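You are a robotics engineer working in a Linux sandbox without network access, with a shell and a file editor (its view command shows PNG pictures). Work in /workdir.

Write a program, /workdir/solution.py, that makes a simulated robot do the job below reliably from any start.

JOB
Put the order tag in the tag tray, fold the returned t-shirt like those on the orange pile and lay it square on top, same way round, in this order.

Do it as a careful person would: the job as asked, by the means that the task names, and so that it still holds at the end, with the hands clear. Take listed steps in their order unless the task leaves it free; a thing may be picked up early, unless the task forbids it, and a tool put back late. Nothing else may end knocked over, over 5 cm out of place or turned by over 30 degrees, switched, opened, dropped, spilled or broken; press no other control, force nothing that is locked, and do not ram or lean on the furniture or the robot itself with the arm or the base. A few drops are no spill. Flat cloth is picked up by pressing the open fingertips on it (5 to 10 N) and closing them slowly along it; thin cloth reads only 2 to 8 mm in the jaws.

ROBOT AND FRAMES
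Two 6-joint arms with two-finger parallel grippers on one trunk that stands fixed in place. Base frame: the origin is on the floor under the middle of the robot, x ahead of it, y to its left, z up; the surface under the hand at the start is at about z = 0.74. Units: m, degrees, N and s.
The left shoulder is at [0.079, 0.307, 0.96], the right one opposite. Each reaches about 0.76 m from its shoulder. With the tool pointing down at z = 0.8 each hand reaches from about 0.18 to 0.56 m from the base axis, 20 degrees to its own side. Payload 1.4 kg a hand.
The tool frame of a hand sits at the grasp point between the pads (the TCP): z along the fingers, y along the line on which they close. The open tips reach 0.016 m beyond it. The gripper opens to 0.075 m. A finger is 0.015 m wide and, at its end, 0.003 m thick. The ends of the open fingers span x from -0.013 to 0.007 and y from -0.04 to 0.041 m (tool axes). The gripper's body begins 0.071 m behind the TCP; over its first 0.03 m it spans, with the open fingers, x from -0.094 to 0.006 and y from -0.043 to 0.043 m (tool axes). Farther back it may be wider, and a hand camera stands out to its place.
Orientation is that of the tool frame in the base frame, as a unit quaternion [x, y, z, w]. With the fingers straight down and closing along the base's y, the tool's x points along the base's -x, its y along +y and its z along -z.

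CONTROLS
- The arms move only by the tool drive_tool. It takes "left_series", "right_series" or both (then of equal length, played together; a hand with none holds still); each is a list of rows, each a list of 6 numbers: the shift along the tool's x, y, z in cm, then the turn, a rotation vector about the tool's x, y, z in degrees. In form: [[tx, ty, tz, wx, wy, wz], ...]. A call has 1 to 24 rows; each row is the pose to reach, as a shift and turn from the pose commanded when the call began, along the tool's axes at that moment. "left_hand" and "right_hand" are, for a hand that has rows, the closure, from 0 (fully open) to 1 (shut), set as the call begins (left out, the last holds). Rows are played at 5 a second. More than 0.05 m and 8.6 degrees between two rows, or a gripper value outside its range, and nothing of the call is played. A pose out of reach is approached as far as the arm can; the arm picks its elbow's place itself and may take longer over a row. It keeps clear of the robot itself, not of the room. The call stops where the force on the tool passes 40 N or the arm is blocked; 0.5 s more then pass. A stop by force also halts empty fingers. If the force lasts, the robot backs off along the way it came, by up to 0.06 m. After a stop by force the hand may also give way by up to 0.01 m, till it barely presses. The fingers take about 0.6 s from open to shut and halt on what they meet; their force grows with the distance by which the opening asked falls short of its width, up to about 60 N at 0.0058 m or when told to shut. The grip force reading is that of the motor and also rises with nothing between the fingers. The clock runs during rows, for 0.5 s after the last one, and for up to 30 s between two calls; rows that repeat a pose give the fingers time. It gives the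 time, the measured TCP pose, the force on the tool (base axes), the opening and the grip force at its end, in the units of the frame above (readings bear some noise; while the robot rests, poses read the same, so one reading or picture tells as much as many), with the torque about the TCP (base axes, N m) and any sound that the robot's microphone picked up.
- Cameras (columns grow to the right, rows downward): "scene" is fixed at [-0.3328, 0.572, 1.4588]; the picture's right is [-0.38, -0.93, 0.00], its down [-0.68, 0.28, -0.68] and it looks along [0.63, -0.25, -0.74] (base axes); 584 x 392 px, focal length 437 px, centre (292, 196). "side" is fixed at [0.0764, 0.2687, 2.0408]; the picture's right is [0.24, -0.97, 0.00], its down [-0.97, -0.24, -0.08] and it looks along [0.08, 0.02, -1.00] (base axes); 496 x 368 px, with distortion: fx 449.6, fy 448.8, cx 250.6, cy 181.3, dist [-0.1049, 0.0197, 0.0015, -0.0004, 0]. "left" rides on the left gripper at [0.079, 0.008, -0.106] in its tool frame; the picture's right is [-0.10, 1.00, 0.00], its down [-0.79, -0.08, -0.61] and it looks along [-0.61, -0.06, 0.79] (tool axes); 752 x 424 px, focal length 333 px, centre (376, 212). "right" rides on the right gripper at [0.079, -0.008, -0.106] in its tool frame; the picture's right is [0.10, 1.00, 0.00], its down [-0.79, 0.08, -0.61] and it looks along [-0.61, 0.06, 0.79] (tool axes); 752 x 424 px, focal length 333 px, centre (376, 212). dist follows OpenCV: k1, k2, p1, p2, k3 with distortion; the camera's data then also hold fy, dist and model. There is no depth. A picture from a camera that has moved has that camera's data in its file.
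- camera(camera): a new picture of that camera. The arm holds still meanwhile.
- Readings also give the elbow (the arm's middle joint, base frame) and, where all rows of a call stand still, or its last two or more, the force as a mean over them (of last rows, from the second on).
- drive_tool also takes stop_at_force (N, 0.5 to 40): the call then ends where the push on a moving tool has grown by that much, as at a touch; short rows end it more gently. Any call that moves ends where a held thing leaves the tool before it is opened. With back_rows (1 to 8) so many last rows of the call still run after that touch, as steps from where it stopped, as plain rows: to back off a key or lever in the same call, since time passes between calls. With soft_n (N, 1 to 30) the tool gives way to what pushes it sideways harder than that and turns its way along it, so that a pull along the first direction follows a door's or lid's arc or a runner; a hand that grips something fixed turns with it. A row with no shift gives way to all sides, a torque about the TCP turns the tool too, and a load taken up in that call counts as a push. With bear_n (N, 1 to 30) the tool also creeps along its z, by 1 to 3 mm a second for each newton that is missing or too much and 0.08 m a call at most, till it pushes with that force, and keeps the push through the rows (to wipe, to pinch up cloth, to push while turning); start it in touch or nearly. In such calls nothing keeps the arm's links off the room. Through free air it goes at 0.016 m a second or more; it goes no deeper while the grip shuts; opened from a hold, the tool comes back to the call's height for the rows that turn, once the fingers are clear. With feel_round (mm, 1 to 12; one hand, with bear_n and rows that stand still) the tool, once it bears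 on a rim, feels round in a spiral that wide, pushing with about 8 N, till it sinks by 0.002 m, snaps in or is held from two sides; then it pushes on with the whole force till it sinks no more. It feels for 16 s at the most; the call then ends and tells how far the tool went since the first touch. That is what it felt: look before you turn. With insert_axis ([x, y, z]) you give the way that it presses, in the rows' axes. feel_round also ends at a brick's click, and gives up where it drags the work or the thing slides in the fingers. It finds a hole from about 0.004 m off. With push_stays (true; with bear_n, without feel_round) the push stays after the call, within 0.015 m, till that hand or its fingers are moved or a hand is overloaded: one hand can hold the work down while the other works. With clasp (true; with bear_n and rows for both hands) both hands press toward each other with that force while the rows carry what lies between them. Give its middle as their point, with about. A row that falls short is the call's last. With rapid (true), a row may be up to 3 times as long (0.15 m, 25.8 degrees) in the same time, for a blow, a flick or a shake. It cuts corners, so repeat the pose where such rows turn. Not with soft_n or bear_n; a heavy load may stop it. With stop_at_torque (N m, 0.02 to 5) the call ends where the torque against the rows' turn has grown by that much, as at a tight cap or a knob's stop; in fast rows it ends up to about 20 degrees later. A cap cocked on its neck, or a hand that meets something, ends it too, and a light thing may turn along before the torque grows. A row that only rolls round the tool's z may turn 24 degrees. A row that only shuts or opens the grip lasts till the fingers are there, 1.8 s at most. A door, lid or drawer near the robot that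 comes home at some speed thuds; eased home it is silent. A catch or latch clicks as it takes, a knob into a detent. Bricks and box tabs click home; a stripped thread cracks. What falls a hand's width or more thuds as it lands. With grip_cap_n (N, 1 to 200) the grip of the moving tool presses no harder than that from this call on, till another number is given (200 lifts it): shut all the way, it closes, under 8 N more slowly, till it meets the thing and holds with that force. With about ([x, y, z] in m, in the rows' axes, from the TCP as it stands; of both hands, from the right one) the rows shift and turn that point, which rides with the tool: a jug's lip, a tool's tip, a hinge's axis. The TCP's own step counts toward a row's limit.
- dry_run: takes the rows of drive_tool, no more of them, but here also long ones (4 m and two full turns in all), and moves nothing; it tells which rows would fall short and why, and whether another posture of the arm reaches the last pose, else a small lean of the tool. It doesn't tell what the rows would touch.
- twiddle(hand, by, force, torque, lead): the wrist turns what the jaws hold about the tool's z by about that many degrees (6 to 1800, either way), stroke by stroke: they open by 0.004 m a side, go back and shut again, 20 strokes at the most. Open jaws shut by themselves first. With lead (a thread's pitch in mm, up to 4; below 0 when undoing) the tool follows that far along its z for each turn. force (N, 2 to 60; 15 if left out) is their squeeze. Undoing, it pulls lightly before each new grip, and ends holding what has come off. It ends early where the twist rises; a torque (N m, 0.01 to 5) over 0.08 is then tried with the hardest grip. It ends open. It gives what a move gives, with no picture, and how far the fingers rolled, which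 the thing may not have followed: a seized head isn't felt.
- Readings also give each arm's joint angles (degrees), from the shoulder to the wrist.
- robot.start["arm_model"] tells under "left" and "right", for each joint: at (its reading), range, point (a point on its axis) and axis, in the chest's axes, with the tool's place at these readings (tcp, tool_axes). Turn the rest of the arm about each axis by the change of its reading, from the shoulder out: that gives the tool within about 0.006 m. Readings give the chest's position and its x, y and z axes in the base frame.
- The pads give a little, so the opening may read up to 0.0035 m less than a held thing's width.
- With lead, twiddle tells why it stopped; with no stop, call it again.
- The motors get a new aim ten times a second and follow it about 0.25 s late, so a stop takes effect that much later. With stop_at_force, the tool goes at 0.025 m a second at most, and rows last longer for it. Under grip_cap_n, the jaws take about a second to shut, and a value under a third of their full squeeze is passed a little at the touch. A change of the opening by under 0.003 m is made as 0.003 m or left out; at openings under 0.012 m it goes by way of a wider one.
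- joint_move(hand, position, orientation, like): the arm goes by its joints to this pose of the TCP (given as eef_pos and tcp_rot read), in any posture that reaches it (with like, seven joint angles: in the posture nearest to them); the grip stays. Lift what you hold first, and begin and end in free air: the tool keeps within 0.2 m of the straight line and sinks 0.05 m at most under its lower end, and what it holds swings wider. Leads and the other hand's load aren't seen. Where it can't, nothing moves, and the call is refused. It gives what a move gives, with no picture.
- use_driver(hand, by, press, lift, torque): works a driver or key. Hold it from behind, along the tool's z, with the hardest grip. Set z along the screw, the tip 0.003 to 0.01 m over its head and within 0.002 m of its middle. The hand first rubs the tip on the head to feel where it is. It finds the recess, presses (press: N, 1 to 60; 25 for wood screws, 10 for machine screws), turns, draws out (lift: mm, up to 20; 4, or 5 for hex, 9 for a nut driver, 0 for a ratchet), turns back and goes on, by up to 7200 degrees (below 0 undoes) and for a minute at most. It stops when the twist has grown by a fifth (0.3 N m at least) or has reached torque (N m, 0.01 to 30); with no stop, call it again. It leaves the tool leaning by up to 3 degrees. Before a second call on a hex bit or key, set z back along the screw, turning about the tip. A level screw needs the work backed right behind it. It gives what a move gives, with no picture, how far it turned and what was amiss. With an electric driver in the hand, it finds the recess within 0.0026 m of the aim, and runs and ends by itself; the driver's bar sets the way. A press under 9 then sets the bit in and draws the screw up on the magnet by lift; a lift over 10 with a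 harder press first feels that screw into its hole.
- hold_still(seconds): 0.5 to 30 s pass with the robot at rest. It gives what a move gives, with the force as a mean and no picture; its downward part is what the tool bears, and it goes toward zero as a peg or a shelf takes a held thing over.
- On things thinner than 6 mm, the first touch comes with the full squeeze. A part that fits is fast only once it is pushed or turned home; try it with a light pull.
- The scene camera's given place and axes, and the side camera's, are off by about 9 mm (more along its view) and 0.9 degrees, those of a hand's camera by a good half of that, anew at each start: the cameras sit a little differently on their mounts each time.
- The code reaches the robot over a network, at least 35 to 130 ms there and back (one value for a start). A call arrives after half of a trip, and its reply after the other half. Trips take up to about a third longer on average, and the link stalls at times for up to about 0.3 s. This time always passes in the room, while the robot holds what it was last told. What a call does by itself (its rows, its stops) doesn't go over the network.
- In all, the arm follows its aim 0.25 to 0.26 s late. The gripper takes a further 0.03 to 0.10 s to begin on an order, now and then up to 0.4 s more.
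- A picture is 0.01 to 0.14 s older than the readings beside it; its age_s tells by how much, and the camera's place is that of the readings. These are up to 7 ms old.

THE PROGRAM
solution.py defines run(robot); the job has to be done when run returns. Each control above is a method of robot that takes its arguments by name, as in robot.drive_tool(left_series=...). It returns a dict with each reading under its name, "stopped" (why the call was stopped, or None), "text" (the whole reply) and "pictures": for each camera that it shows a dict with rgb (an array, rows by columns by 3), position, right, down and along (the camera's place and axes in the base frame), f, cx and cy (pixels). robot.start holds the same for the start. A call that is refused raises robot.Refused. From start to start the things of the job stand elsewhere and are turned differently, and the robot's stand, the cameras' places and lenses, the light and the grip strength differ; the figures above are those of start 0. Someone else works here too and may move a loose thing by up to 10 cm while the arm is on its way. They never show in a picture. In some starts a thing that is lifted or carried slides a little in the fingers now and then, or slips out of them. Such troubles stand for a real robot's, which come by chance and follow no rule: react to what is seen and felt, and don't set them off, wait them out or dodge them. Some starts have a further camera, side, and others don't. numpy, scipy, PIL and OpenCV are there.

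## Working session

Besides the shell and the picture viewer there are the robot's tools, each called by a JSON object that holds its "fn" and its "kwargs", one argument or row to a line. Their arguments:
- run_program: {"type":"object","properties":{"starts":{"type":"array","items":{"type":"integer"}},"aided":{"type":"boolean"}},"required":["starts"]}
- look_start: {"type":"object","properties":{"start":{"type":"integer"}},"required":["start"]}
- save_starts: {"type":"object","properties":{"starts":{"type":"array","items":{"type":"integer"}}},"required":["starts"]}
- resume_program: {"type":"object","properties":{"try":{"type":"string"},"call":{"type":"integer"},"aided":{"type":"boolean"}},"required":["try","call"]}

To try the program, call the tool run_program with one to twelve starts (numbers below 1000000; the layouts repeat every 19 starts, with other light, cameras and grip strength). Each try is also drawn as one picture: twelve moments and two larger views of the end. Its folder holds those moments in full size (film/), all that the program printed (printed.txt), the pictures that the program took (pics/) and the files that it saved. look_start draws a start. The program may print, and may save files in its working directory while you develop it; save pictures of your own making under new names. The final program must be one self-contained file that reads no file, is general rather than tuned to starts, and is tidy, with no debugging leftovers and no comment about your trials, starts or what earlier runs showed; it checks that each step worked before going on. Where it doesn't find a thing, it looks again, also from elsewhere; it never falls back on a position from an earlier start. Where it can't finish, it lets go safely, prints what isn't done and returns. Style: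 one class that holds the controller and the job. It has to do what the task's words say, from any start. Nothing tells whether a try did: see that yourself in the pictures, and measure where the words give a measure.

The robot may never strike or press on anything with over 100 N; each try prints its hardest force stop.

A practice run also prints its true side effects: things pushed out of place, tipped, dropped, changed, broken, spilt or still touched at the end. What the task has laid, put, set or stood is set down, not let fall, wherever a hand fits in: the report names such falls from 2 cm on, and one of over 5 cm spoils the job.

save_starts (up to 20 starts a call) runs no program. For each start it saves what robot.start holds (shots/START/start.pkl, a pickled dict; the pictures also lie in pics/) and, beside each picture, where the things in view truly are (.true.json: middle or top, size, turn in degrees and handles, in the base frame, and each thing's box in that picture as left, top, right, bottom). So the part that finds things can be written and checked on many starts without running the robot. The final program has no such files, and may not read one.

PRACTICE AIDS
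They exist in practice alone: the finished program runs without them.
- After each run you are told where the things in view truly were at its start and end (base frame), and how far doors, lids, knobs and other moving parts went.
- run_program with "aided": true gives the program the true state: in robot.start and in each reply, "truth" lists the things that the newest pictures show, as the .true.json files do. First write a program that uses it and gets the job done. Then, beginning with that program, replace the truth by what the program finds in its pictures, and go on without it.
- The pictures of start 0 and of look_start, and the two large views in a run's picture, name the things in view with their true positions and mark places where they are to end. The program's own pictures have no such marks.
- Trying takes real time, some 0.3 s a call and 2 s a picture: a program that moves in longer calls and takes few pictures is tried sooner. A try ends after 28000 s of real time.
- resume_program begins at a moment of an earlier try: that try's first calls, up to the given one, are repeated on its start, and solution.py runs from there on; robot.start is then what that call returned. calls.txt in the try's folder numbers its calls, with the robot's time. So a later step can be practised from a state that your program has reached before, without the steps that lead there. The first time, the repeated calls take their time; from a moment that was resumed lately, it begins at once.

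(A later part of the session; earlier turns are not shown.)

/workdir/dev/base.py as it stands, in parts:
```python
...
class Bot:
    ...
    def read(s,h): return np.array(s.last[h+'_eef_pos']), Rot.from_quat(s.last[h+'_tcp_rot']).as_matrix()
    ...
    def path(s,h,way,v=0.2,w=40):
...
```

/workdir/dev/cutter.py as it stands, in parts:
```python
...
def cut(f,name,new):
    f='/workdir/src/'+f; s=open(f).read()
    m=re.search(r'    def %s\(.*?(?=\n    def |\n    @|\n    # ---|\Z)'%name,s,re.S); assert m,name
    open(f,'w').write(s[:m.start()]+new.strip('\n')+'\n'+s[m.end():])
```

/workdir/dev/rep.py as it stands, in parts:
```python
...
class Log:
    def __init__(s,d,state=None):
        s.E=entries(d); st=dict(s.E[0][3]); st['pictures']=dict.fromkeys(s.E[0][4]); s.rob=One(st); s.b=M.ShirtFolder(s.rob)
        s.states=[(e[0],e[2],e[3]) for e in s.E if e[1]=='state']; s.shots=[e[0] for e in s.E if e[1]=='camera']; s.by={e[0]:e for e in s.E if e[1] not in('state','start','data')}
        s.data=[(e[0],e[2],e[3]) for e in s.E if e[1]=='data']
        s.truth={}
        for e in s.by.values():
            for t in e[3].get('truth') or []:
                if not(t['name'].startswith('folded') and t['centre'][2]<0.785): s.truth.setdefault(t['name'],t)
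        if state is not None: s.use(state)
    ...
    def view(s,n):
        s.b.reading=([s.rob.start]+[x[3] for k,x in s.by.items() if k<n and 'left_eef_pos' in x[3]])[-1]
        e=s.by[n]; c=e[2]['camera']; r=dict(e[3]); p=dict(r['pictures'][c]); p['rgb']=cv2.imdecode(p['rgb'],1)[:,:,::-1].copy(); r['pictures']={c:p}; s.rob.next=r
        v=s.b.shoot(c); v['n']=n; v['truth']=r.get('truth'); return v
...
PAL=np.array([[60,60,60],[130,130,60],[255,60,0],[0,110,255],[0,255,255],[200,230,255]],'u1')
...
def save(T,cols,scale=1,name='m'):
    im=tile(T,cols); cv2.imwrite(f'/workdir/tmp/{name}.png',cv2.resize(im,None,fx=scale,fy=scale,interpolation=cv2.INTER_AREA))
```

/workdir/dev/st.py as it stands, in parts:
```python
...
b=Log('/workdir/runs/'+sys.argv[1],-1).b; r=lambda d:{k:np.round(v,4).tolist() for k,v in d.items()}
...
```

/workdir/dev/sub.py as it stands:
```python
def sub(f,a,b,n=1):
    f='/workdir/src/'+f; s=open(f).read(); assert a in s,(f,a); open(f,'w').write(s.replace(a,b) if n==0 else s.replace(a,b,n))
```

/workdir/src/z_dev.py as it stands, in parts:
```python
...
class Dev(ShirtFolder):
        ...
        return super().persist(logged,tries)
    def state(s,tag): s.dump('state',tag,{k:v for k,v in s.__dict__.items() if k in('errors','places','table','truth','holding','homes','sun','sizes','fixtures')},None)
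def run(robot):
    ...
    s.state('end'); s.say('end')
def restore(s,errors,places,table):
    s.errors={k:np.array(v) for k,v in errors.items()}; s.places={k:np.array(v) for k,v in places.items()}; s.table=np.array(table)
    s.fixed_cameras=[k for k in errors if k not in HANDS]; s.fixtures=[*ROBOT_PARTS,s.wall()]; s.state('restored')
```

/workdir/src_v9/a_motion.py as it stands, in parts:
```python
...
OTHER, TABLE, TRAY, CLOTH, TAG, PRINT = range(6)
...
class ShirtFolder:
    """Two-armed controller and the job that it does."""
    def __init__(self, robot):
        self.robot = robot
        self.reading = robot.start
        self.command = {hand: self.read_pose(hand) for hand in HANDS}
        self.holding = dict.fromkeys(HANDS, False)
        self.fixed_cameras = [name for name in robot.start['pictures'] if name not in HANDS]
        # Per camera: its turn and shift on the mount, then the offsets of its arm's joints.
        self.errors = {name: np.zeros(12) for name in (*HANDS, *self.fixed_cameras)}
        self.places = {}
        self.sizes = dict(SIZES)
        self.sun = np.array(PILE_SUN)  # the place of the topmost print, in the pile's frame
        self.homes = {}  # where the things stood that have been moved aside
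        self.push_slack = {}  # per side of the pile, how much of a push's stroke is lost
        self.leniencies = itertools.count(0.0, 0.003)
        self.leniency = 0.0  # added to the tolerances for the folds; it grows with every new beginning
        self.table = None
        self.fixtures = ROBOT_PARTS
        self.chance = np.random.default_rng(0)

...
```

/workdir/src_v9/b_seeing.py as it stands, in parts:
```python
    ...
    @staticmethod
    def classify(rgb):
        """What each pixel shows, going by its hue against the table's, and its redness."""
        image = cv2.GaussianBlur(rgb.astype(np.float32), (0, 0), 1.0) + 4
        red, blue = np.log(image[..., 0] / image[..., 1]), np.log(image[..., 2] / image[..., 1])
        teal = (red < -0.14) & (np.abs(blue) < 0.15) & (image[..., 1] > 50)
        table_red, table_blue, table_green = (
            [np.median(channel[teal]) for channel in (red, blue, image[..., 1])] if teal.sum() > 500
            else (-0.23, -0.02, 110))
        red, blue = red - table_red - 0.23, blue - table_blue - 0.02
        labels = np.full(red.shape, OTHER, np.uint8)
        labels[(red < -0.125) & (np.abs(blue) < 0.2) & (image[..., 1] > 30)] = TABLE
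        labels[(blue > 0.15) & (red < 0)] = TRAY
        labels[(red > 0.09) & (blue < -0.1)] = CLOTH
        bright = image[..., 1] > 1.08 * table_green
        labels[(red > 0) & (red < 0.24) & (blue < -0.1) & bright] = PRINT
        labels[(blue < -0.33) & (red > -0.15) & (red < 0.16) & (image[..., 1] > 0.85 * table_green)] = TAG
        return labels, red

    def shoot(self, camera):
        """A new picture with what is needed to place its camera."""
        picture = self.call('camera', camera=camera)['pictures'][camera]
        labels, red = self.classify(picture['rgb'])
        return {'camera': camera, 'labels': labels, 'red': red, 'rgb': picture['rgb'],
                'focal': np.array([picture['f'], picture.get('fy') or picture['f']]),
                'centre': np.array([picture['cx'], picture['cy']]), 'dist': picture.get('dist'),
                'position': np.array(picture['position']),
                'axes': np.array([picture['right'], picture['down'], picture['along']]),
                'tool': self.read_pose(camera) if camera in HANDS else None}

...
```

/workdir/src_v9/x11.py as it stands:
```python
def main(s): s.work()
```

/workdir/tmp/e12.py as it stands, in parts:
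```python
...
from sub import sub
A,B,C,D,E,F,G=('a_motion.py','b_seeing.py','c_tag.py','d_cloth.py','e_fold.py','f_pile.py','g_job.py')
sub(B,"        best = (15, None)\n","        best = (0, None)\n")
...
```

View /workdir/tmp/m.png

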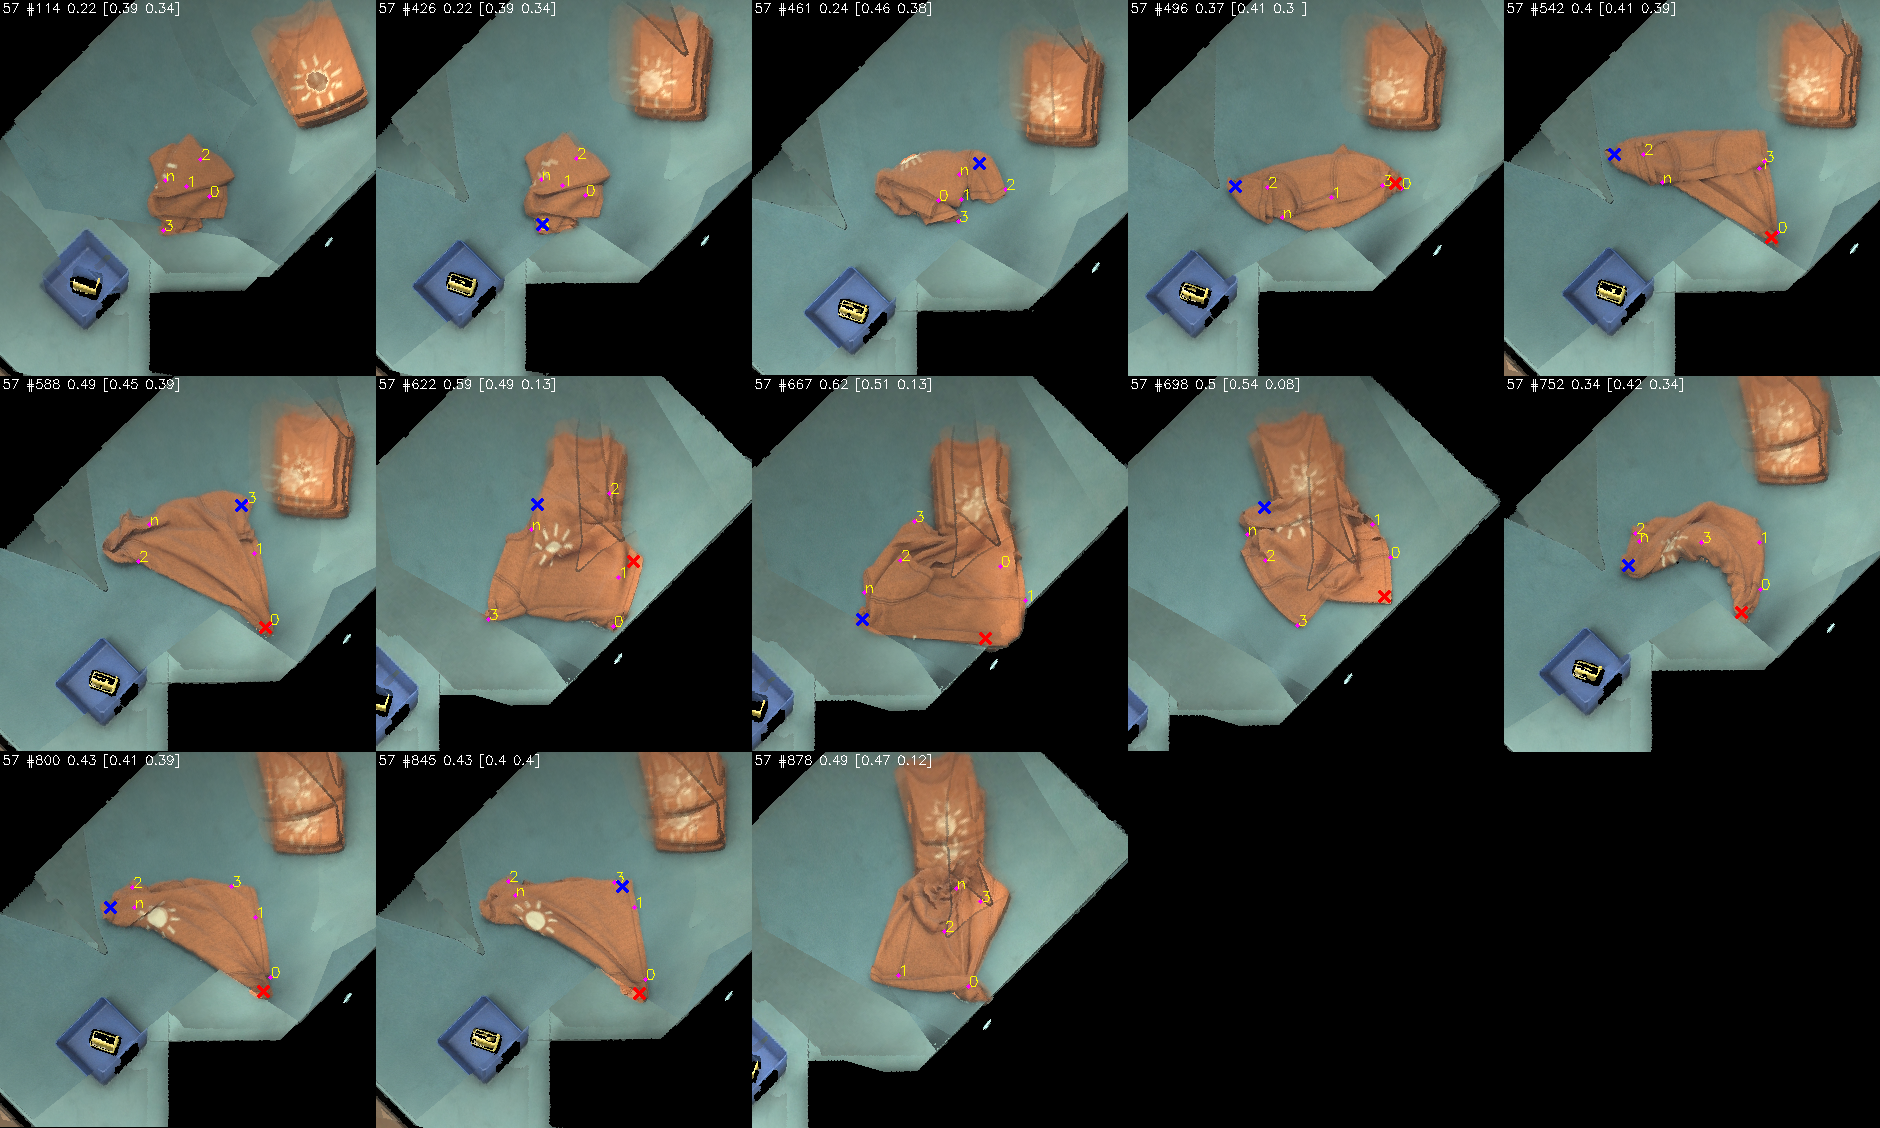

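```bash
cd /workdir/dev && OMP_NUM_THREADS=1 python seq.py 037 63 "0,14" 0.0024 0.9 && grep -E " lay |grasp|width|pile to|SLID|TRAY" ../runs/037_start63/trace.txt | cut -c1-150
```

```text
[98] t=126/157 TRAY True [ 0.437 -0.683 44.951] [0.432, -0.675, 0.757] 46.0
[122] t=152/181 grasp None
[145] t=184/336 grasp None
[168] t=221/578 grasp any
[182] t=240/713 width 0.362
[182] t=240/714 lay 0.362 [ 0.38 -0.37 30.  ] 0.25
[201] t=267/840 grasp ('hem', 'hem', True)
[215] t=294/1009 width 0.294
[215] t=294/1010 lay 0.294 [ 0.65 -0.11 25.  ] -0.42
[234] t=322/1154 grasp ('hem', 'hem', True)
[246] t=349/1299 width 0.216
[246] t=349/1300 lay 0.216 [ 0.65 -0.11 25.  ] -0.42
[265] t=377/1410 grasp ('sleeve', 'hem', False)
[277] t=399/1544 width 0.313
[277] t=399/1545 lay 0.313 [ 0.63 -0.14 -5.  ] -0.34
[296] t=431/1672 grasp ('hem', 'hem', True)
[309] t=456/1820 width 0.292
[309] t=456/1821 lay 0.292 [ 0.65 -0.11 25.  ] -0.42
[328] t=484/1950 grasp ('sleeve', 'hem', False)
[341] t=503/2042 width 0.363
[341] t=503/2043 lay 0.363 [ 0.65 -0.11 -5.  ] -0.34
[360] t=530/2135 grasp ('sleeve', 'hem', True)
[370] t=550/2246 width 0.174
[370] t=550/2247 lay 0.174 [ 0.33 -0.32 25.  ] 0.33
[389] t=581/2398 grasp any
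[402] t=607/2531 width 0.353
[402] t=607/2532 lay 0.353 [ 0.37 -0.37 30.  ] 0.33
[421] t=635/2647 grasp ('sleeve', 'hem', True)
[434] t=660/2785 width 0.358
[434] t=660/2786 lay 0.358 [  0.33  -0.11 -10.  ] 0.34
    grasp = self.plan_grasp(shirt, place, tried)
  File "solution.py", line 2093, in plan_grasp
    grasp = self.plan_grasp(shirt, place, tried)
  File "solution.py", line 2093, in plan_grasp
```

View /workdir/tmp/m.png

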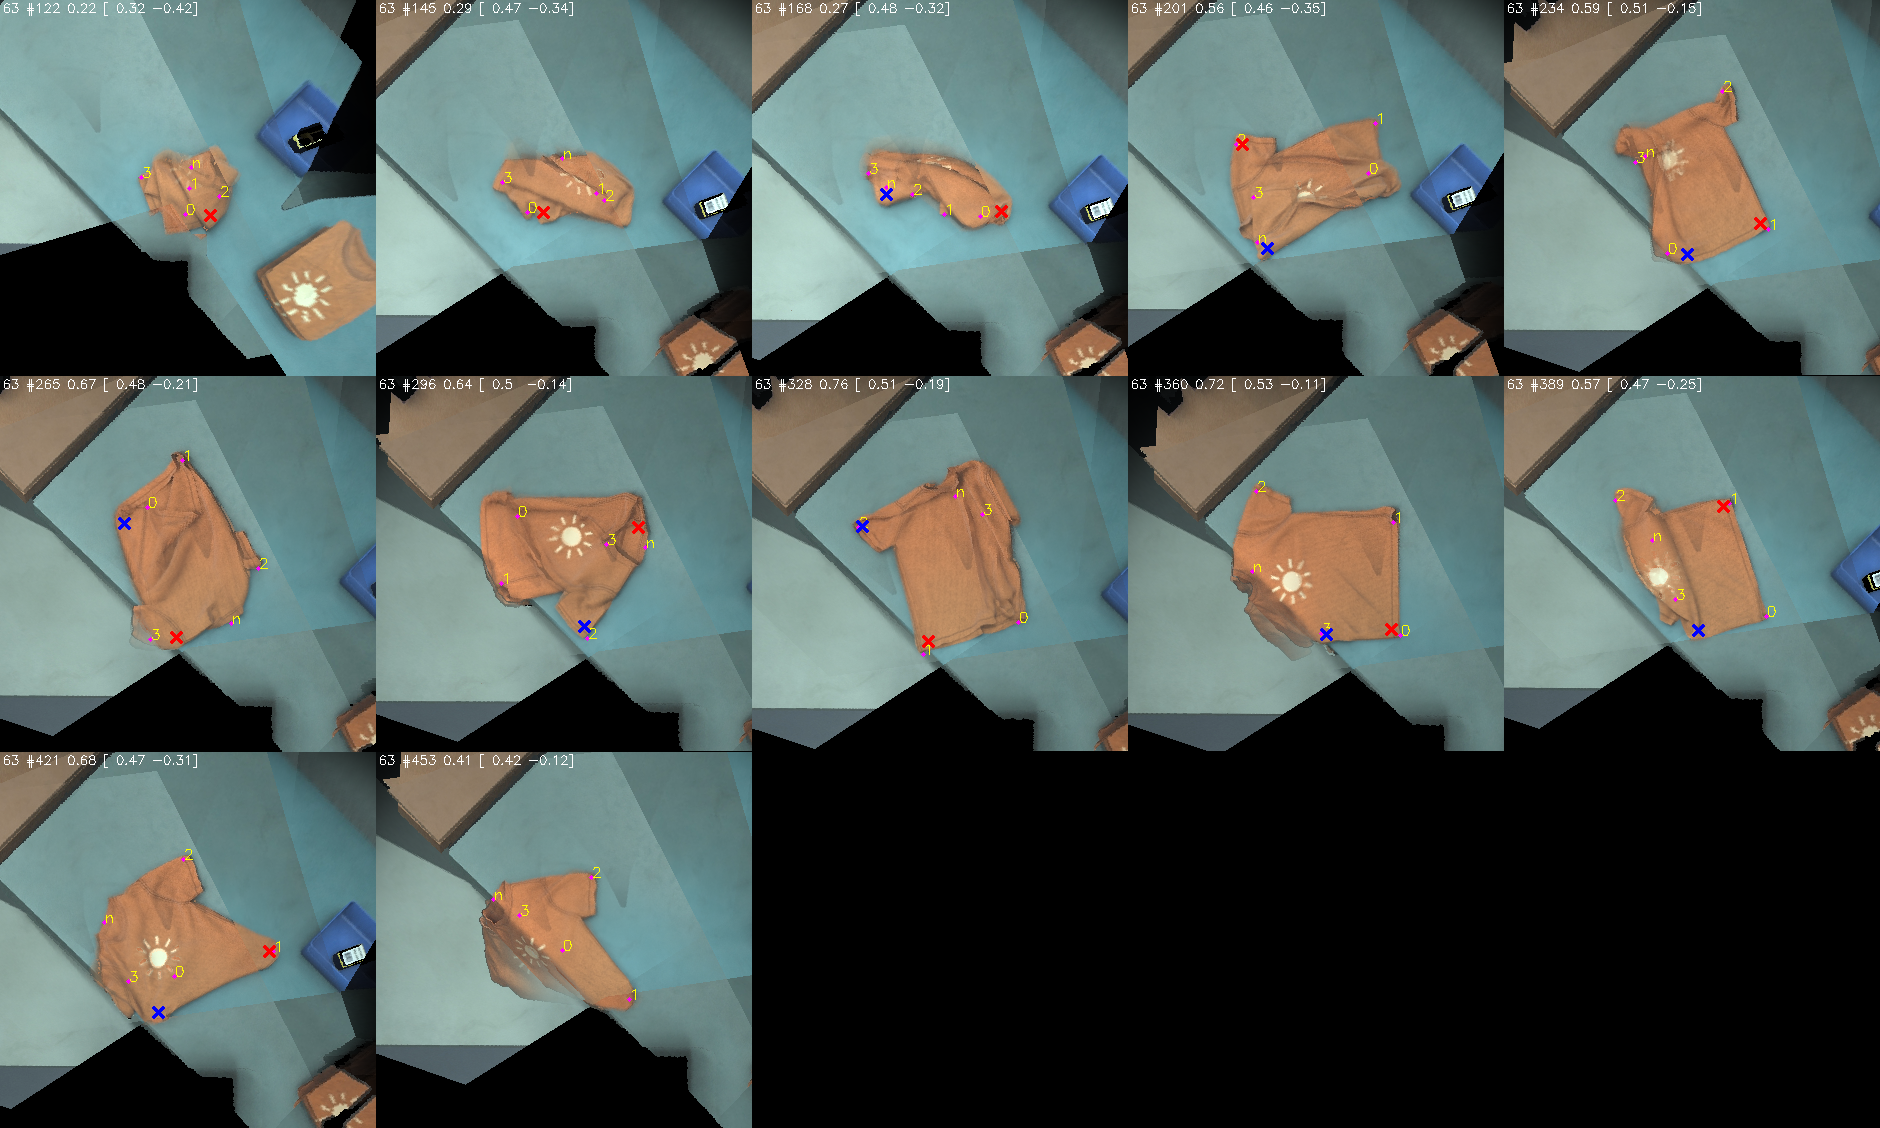

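```bash
cd /workdir; ls runs/037_start58 runs/037_start58/pics | head -20; cat tmp/t62.py; cat dev/cutter.py dev/sub.py dev/fake.py; cat tmp/t5.py
```

```text
runs/037_start58:
calls.txt
film
film.png
log.pkl
pics
printed.txt
solution.py
trace.txt

runs/037_start58/pics:
000_left.json
000_left.png
000_right.json
000_right.png
000_scene.json
000_scene.png
000_side.json
000_side.png
002_scene.json
import sys; sys.path.insert(0,'/workdir/tmp')
from t5 import *
R=[]
for d in sorted(glob.glob('/workdir/shots/*'),key=lambda d:int(d.split('/')[-1])):
    n=int(d.split('/')[-1]); s=pickle.load(open(d+'/start.pkl','rb')); setup(n%19)
    for cam,p in s['pictures'].items():
        im=cv2.GaussianBlur(p['rgb'].astype('f4'),(0,0),1.5)+4; ch=np.log(im[...,[0,2]]/im[...,1:2]); g=im[...,1]
        v=dict(camera='x',tool=None,position=np.array(p['position']),axes=np.array([p['right'],p['down'],p['along']]),dist=p.get('dist'),focal=np.array([p['f'],p['f']]),centre=np.array([p['cx'],p['cy']])); b.errors['x']=np.zeros(12)
        G=b.to_base(b.table,b.grid((-.3,-.6),(.3,.6),.01)); px=b.pixels_of(v,np.dstack([G,np.full(G.shape[:2],.74)])).reshape(-1,2).astype(int)
        px=px[(px>=0).all(1)&(px[:,0]<g.shape[1])&(px[:,1]<g.shape[0])]
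        dark=g<np.percentile(g,15); neutral=np.median(ch[dark],0)
        if len(px)<200: R.append((n,cam,*neutral,np.median(g[dark]),np.nan,np.nan,np.nan)); continue
        c=ch[px[:,1],px[:,0]]; gg=g[px[:,1],px[:,0]]; m=(c[:,0]<neutral[0]-.1)&(c[:,1]<neutral[1]+.15)
        R.append((n,cam,*neutral,np.median(g[dark]),*(np.median(c[m],0) if m.sum()>50 else (np.nan,np.nan)),np.median(gg[m]) if m.sum()>50 else np.nan))
pickle.dump(R,open('/workdir/tmp/casts.pkl','wb'))
for cam in ('scene','side','left','right'):
    A=np.array([[r[0],*r[2:]] for r in R if r[1]==cam]); d=A[:,4:6]-A[:,1:3]
    print(cam,len(A),'neutral',np.nanpercentile(A[:,1:3],[0,5,50,95,100],axis=0).T.round(2).tolist(),'\n  table',np.nanpercentile(A[:,4:6],[0,5,50,95,100],axis=0).T.round(2).tolist(),'\n  diff',np.nanpercentile(d,[0,5,50,95,100],axis=0).T.round(2).tolist(),'g',np.nanpercentile(A[:,6],[0,5,50,95,100]).round(), np.nanpercentile(A[:,3],[0,5,50,95,100]).round())
    for a in A[(np.abs(A[:,1:3]).max(1)>.1)|(np.abs(A[:,4]+.25)>.13)|(np.abs(A[:,5])>.1)]: print('     ',a.round(2))
import re
def cut(f,name,new):
    f='/workdir/src/'+f; s=open(f).read()
    m=re.search(r'    def %s\(.*?(?=\n    def |\n    @|\n    # ---|\Z)'%name,s,re.S); assert m,name
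    open(f,'w').write(s[:m.start()]+new.strip('\n')+'\n'+s[m.end():])
def sub(f,a,b,n=1):
    f='/workdir/src/'+f; s=open(f).read(); assert a in s,(f,a); open(f,'w').write(s.replace(a,b) if n==0 else s.replace(a,b,n))
"""kinematic stand-in for the robot, to check that the code runs"""
import sys,pickle,numpy as np,importlib.util,os,cv2
from scipy.spatial.transform import Rotation as Rot
def module():
    spec=importlib.util.spec_from_file_location('sol','/workdir/solution.py'); m=importlib.util.module_from_spec(spec); spec.loader.exec_module(m); return m
class Fake:
    class Refused(Exception): pass
    def __init__(s,start): s.start=start; s.r=dict(start); s.t=0
    def drive_tool(s,**k):
        for h in('left','right'):
            if h+'_series' in k:
                rows=np.array(k[h+'_series']); assert 1<=len(rows)<=24
                f=3 if k.get('rapid') else 1; A=np.vstack([np.zeros(6),rows])
                assert np.linalg.norm(np.diff(A[:,:3],axis=0),axis=1).max()<=5*f
                R=Rot.from_rotvec(A[:,3:],degrees=True); assert np.degrees((R[:-1].inv()*R[1:]).magnitude()).max()<=8.6*f
                R0=Rot.from_quat(s.r[h+'_tcp_rot']); s.r[h+'_eef_pos']=np.array(s.r[h+'_eef_pos'])+R0.apply(rows[-1,:3]/100); s.r[h+'_tcp_rot']=(R0*R[-1]).as_quat(); n=len(rows)
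        s.r['time_s']+=n/5+.5; s.r['stopped']=None; return dict(s.r)
    def camera(s,camera): return dict(s.r,pictures={camera:s.start['pictures'][camera]})
if __name__=='__main__':
    m=module(); os.chdir('/workdir/tmp')
    for n in sys.argv[1:]:
        m.run(Fake(pickle.load(open(f'/workdir/shots/{n}/start.pkl','rb')))); print(open('trace.txt').read())
import sys,time; sys.path.insert(0,'/workdir/dev')
from rep import *
LY=pickle.load(open('/workdir/tmp/layouts.pkl','rb'))
PILE={0:(0.654,0.029,21),1:(0.177,-0.623,-12),2:(0.542,-0.374,22),3:(0.542,-0.622,-25),4:(0.552,-0.478,-18),5:(0.497,-0.552,-16),6:(0.092,-0.699,-58),7:(0.661,0.065,77),8:(0.457,-0.297,-30),9:(0.526,-0.443,24),10:(0.549,-0.314,27),11:(0.512,-0.617,-28),12:(0.559,-0.476,-29),13:(0.595,-0.529,0),14:(0.431,-0.463,24),15:(0.409,-0.625,-25),16:(0.461,-0.491,21),17:(0.509,-0.346,-21),18:(0.58,-0.548,26)}
b=Log('/workdir/runs/022_start14',-1).b
def setup(n):
    l=LY[n]; lo,hi=np.array(l['lo']),np.array(l['hi']); yaw=l['yaw']
    hi[0]=lo[0]+0.69; lo[1]=hi[1]-1.305
    b.table=np.r_[b.to_base((0,0,yaw),(lo+hi)/2),yaw,hi-lo]; t=l['tr']['tag tray']
    b.places={'tray':np.r_[t['centre'][:2],t['yaw']],'pile':np.array(PILE[n],float)}
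    b.fixtures=[*M.ROBOT_PARTS,b.wall()]
    return l
```

```bash
cd /workdir/dev; cp ../solution.py ../tmp/old_solution.py; cat > ../tmp/e13.py <<'E'
import sys; sys.path.insert(0,'/workdir/dev')
from sub import sub
from cutter import cut
cut('b_seeing.py','classify','''
    def hues(rgb):
        """Per pixel, the logarithms of red and of blue against green, and green itself."""
        image = cv2.GaussianBlur(rgb.astype(np.float32), (0, 0), 1.0) + 4
        return np.log(image[..., 0] / image[..., 1]), np.log(image[..., 2] / image[..., 1]), image[..., 1]

    def cast_of(self, rgb):
        """A camera's colour cast, going by the robot's black parts in its picture."""
        red, blue, green = self.hues(rgb)
        dark = green < np.percentile(green, 15)
        return np.median(red[dark]), np.median(blue[dark])

    def classify(self, rgb, cast):
        """What each pixel shows, going by its hue against the table's, and its redness."""
        red, blue, green = self.hues(rgb)
        teal = (red - cast[0] < -0.13) & (np.abs(blue - cast[1]) < 0.13) & (green > 50)
        table_red, table_blue, table_green = ([np.median(channel[teal]) for channel in (red, blue, green)]
                                              if teal.sum() > 500 else (cast[0] - 0.23, cast[1], 110))
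        red, blue = red - table_red - 0.23, blue - table_blue - 0.02
        labels = np.full(red.shape, OTHER, np.uint8)
        labels[(red < -0.125) & (np.abs(blue) < 0.2) & (green > 30)] = TABLE
        labels[(blue > 0.15) & (red < 0)] = TRAY
        labels[(red > 0.09) & (blue < -0.1)] = CLOTH
        labels[(red > 0) & (red < 0.24) & (blue < -0.1) & (green > 1.08 * table_green)] = PRINT
        labels[(blue < -0.33) & (red > -0.15) & (red < 0.16) & (green > 0.85 * table_green)] = TAG
        # The floor has the print's colour too, but no cloth round it.
        count, patches = cv2.connectedComponents((labels == PRINT).astype(np.uint8))
        rings = ndimage.maximum_filter(patches, 7) * (patches == 0)
        framed = np.bincount(rings[labels == CLOTH], minlength=count) > 0.5 * np.bincount(rings.ravel(), minlength=count)
        labels[(patches > 0) & ~framed[patches]] = OTHER
        return labels, red
''')
sub('b_seeing.py',"self.classify(picture['rgb'])","self.classify(picture['rgb'], self.casts[camera])")
sub('a_motion.py',"        # Per camera: its turn","        self.casts = {name: self.cast_of(picture['rgb']) for name, picture in robot.start['pictures'].items()}\n        # Per camera: its turn")
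E
python ../tmp/e13.py
python - <<'E'
s=open('/workdir/dev/rep.py').read()
s=s.replace("st['pictures']=dict.fromkeys(s.E[0][4]);","st['pictures']={c:{'rgb':cv2.imread(f'{d}/pics/000_{c}.png')[:,:,::-1]} for c in s.E[0][4] if os.path.exists(f'{d}/pics/000_{c}.png')};")
open('/workdir/dev/rep.py','w').write(s)
s=open('/workdir/src/z_dev.py').read()
s=s.replace("'sun','sizes','fixtures')","'sun','sizes','fixtures','casts')").replace("def restore(s,errors,places,table):\n","def restore(s,errors,places,table,casts=None):\n    s.casts=casts or dict.fromkeys(errors,(0,0))\n")
open('/workdir/src/z_dev.py','w').write(s)
E
cat st.py; cd ..; ./mk.sh src/x11.py; cat > tmp/t64.py <<'E'
import sys; sys.path.insert(0,'/workdir/dev')
from rep import *
import importlib.util
sp=importlib.util.spec_from_file_location('old','/workdir/tmp/old_solution.py'); O=importlib.util.module_from_spec(sp); sp.loader.exec_module(O)
T=[]
for d in sorted(glob.glob('/workdir/runs/03[67]_start*')):
    L=Log(d,-1); R=[]
    for n in L.shots[::9]:
        v=L.view(n); o=O.ShirtFolder.classify(v['rgb'])[0]; l=v['labels']
        R.append((((o!=l)&(o!=5)).mean(),((o==5)&(l!=5)).sum(),n))
    R=np.array(R); print(d[-11:],'changed',R[:,0].mean().round(4),R[:,0].max().round(3),'print dropped',np.percentile(R[:,1],[50,90,100]),{k:np.round(c,2).tolist() for k,c in L.b.casts.items()})
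    for k in (0,1):
        if R[:,k].max()>(0.03,3000)[k] and len(T)<24:
            v=L.view(int(R[R[:,k].argmax(),2])); T+=[cv2.resize(x,(376,212)) for x in (v['rgb'][:,:,::-1],PAL[O.ShirtFolder.classify(v['rgb'])[0]],PAL[v['labels']])]
save(T,6,0.85)
E
cd dev; OMP_NUM_THREADS=1 python ../tmp/t64.py
```

```text
from rep import *
b=Log('/workdir/runs/'+sys.argv[1],-1).b; r=lambda d:{k:np.round(v,4).tolist() for k,v in d.items()}
print('STATE=',(r(b.errors),r(b.places),np.round(b.table,4).tolist()))
036_start38 changed 0.0 0.0 print dropped [  77.  244. 6805.] {'scene': [0.019999999552965164, -0.009999999776482582], 'right': [0.019999999552965164, -0.03999999910593033], 'left': [-0.009999999776482582, -0.03999999910593033], 'side': [-0.009999999776482582, -0.019999999552965164]}
036_start39 changed 0.0001 0.0 print dropped [  110.  11557.8 46092. ] {'scene': [0.029999999329447746, -0.05000000074505806], 'right': [0.0, -0.009999999776482582], 'left': [-0.009999999776482582, -0.019999999552965164], 'side': [-0.03999999910593033, -0.07000000029802322]}
036_start41 changed 0.0 0.0 print dropped [  274.5  1624.7 22694. ] {'scene': [0.07000000029802322, -0.05999999865889549], 'right': [-0.019999999552965164, 0.0], 'left': [0.009999999776482582, -0.029999999329447746], 'side': [0.0, -0.019999999552965164]}
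036_start42 changed 0.0 0.0 print dropped [ 130.   363.5 2956. ] {'scene': [-0.029999999329447746, 0.009999999776482582], 'right': [-0.029999999329447746, 0.0], 'left': [-0.029999999329447746, 0.019999999552965164], 'side': [-0.019999999552965164, 0.009999999776482582]}
036_start44 changed 0.0005 0.005 print dropped [  178.5  9090.9 11341. ] {'scene': [-0.019999999552965164, -0.029999999329447746], 'right': [0.03999999910593033, -0.03999999910593033], 'left': [-0.029999999329447746, 0.019999999552965164], 'side': [-0.0, -0.019999999552965164]}
036_start45 changed 0.0001 0.0 print dropped [  162.   3843.2 13727. ] {'scene': [-0.029999999329447746, -0.05999999865889549], 'right': [-0.0, -0.019999999552965164], 'left': [-0.05999999865889549, 0.0], 'side': [0.019999999552965164, -0.009999999776482582]}
036_start46 changed 0.0001 0.0 print dropped [  341.  5404. 11997.] {'scene': [0.029999999329447746, -0.019999999552965164], 'right': [-0.03999999910593033, 0.009999999776482582], 'left': [0.009999999776482582, -0.03999999910593033], 'side': [0.009999999776482582, -0.019999999552965164]}
036_start48 changed 0.0 0.0 print dropped [ 177.  1488.9 6186. ] {'scene': [-0.019999999552965164, -0.029999999329447746], 'right': [-0.019999999552965164, 0.0], 'left': [-0.0, -0.0], 'side': [0.009999999776482582, -0.009999999776482582]}
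036_start49 changed 0.0 0.0 print dropped [  187.  3797. 12673.] {'scene': [0.0, -0.019999999552965164], 'right': [-0.0, -0.009999999776482582], 'left': [0.009999999776482582, -0.009999999776482582], 'side': [-0.05000000074505806, 0.009999999776482582]}
036_start51 changed 0.0 0.0 print dropped [  305.  6093. 15295.] {'scene': [-0.03999999910593033, 0.009999999776482582], 'right': [-0.019999999552965164, 0.009999999776482582], 'left': [-0.029999999329447746, -0.009999999776482582], 'side': [-0.0, -0.029999999329447746]}
036_start53 changed 0.0001 0.001 print dropped [ 198.  2295.1 5490. ] {'scene': [-0.029999999329447746, -0.009999999776482582], 'right': [0.03999999910593033, -0.03999999910593033], 'left': [-0.03999999910593033, 0.009999999776482582], 'side': [-0.019999999552965164, 0.019999999552965164]}
036_start56 changed 0.0 0.0 print dropped [  183.5  2965.9 22736. ] {'scene': [-0.0, -0.0], 'right': [-0.019999999552965164, 0.009999999776482582], 'left': [-0.029999999329447746, 0.019999999552965164], 'side': [-0.05000000074505806, 0.009999999776482582]}
037_start57 changed 0.0001 0.001 print dropped [   5.   126.4 2413. ] {'scene': [0.0, -0.029999999329447746], 'right': [0.009999999776482582, -0.03999999910593033], 'left': [-0.07000000029802322, 0.009999999776482582], 'side': [0.019999999552965164, -0.05000000074505806]}
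037_start58 changed 0.1278 0.703 print dropped [ 8559.  60910.5 76295. ] {'scene': [-0.5400000214576721, 0.25], 'right': [0.009999999776482582, -0.029999999329447746], 'left': [0.019999999552965164, -0.03999999910593033], 'side': [-0.009999999776482582, -0.009999999776482582]}
037_start59 changed 0.0 0.0 print dropped [ 112.  2335.6 5105. ] {'scene': [-0.03999999910593033, -0.009999999776482582], 'right': [0.009999999776482582, -0.03999999910593033], 'left': [-0.009999999776482582, -0.029999999329447746], 'side': [0.019999999552965164, -0.05000000074505806]}
037_start60 changed 0.0001 0.001 print dropped [  320.5 14535.5 22582. ] {'scene': [-0.009999999776482582, 0.019999999552965164], 'right': [0.019999999552965164, -0.03999999910593033], 'left': [-0.019999999552965164, -0.009999999776482582], 'side': [0.09000000357627869, -0.07000000029802322]}
037_start61 changed 0.0 0.0 print dropped [  196.5 16521.5 20234. ] {'scene': [-0.05000000074505806, -0.019999999552965164], 'right': [-0.05000000074505806, -0.019999999552965164], 'left': [-0.009999999776482582, -0.029999999329447746], 'side': [-0.019999999552965164, -0.009999999776482582]}
037_start62 changed 0.0 0.0 print dropped [  367.   1803.4 11531. ] {'scene': [-0.009999999776482582, -0.029999999329447746], 'right': [-0.009999999776482582, -0.019999999552965164], 'left': [-0.0, 0.029999999329447746], 'side': [-0.029999999329447746, -0.009999999776482582]}
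037_start63 changed 0.2252 0.751 print dropped [  127.5   947.5 10646. ] {'scene': [-0.019999999552965164, -0.009999999776482582], 'right': [-0.18000000715255737, 0.05000000074505806], 'left': [-0.009999999776482582, -0.009999999776482582], 'side': [-0.029999999329447746, -0.009999999776482582]}
037_start64 changed 0.0 0.0 print dropped [  165.5 13080.5 16460. ] {'scene': [-0.019999999552965164, -0.019999999552965164], 'right': [-0.019999999552965164, -0.019999999552965164], 'left': [-0.019999999552965164, -0.009999999776482582], 'side': [-0.019999999552965164, -0.009999999776482582]}
037_start66 changed 0.0003 0.006 print dropped [ 1982.  16362.2 27054. ] {'scene': [-0.0, -0.03999999910593033], 'right': [0.03999999910593033, -0.03999999910593033], 'left': [0.029999999329447746, -0.03999999910593033], 'side': [-0.0, -0.0]}
037_start68 changed 0.0 0.0 print dropped [  169.    716.8 13586. ] {'scene': [-0.009999999776482582, -0.029999999329447746], 'right': [-0.0, -0.019999999552965164], 'left': [0.009999999776482582, -0.029999999329447746], 'side': [-0.019999999552965164, -0.009999999776482582]}
037_start70 changed 0.0 0.0 print dropped [  229.   2761.7 12167. ] {'scene': [-0.009999999776482582, -0.05000000074505806], 'right': [-0.029999999329447746, -0.03999999910593033], 'left': [-0.05000000074505806, -0.019999999552965164], 'side': [-0.019999999552965164, -0.029999999329447746]}
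037_start75 changed 0.0 0.0 print dropped [   85.    312.6 10036. ] {'scene': [0.0, -0.0], 'right': [-0.019999999552965164, 0.019999999552965164], 'left': [-0.0, 0.009999999776482582], 'side': [0.009999999776482582, 0.009999999776482582]}
```

View /workdir/tmp/m.png

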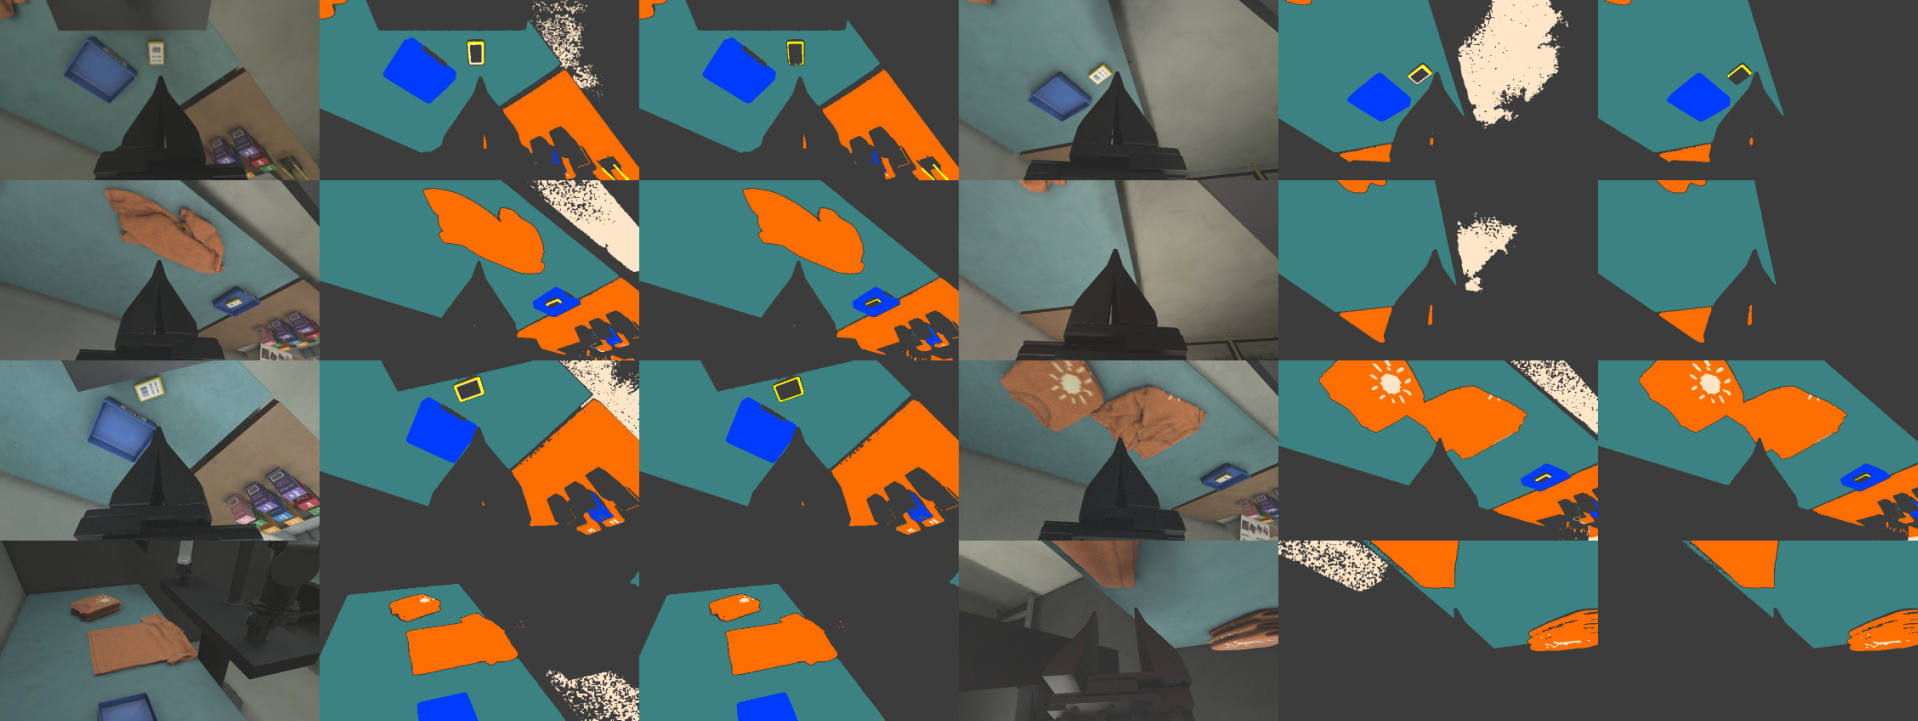

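```bash
cd /workdir; cat > tmp/t65.py <<'E'
import sys; sys.path.insert(0,'/workdir/dev')
from rep import *
import importlib.util
sp=importlib.util.spec_from_file_location('old','/workdir/tmp/old_solution.py'); O=importlib.util.module_from_spec(sp); sp.loader.exec_module(O)
T=[]
for d,c in (('037_start58','scene'),('037_start63','right')):
    L=Log('/workdir/runs/'+d,-1); N=[n for n in L.shots if L.by[n][2]['camera']==c]
    for n in N[::len(N)//(2 if c=='scene' else 6)][:(2 if c=='scene' else 6)]:
        v=L.view(n); T+=[cv2.resize(x,(376,212)) for x in (v['rgb'][:,:,::-1],PAL[O.ShirtFolder.classify(v['rgb'])[0]],PAL[v['labels']])]
save(T,6,0.85)
E
cd dev; OMP_NUM_THREADS=1 python ../tmp/t65.py
```

```text
(no output)
```

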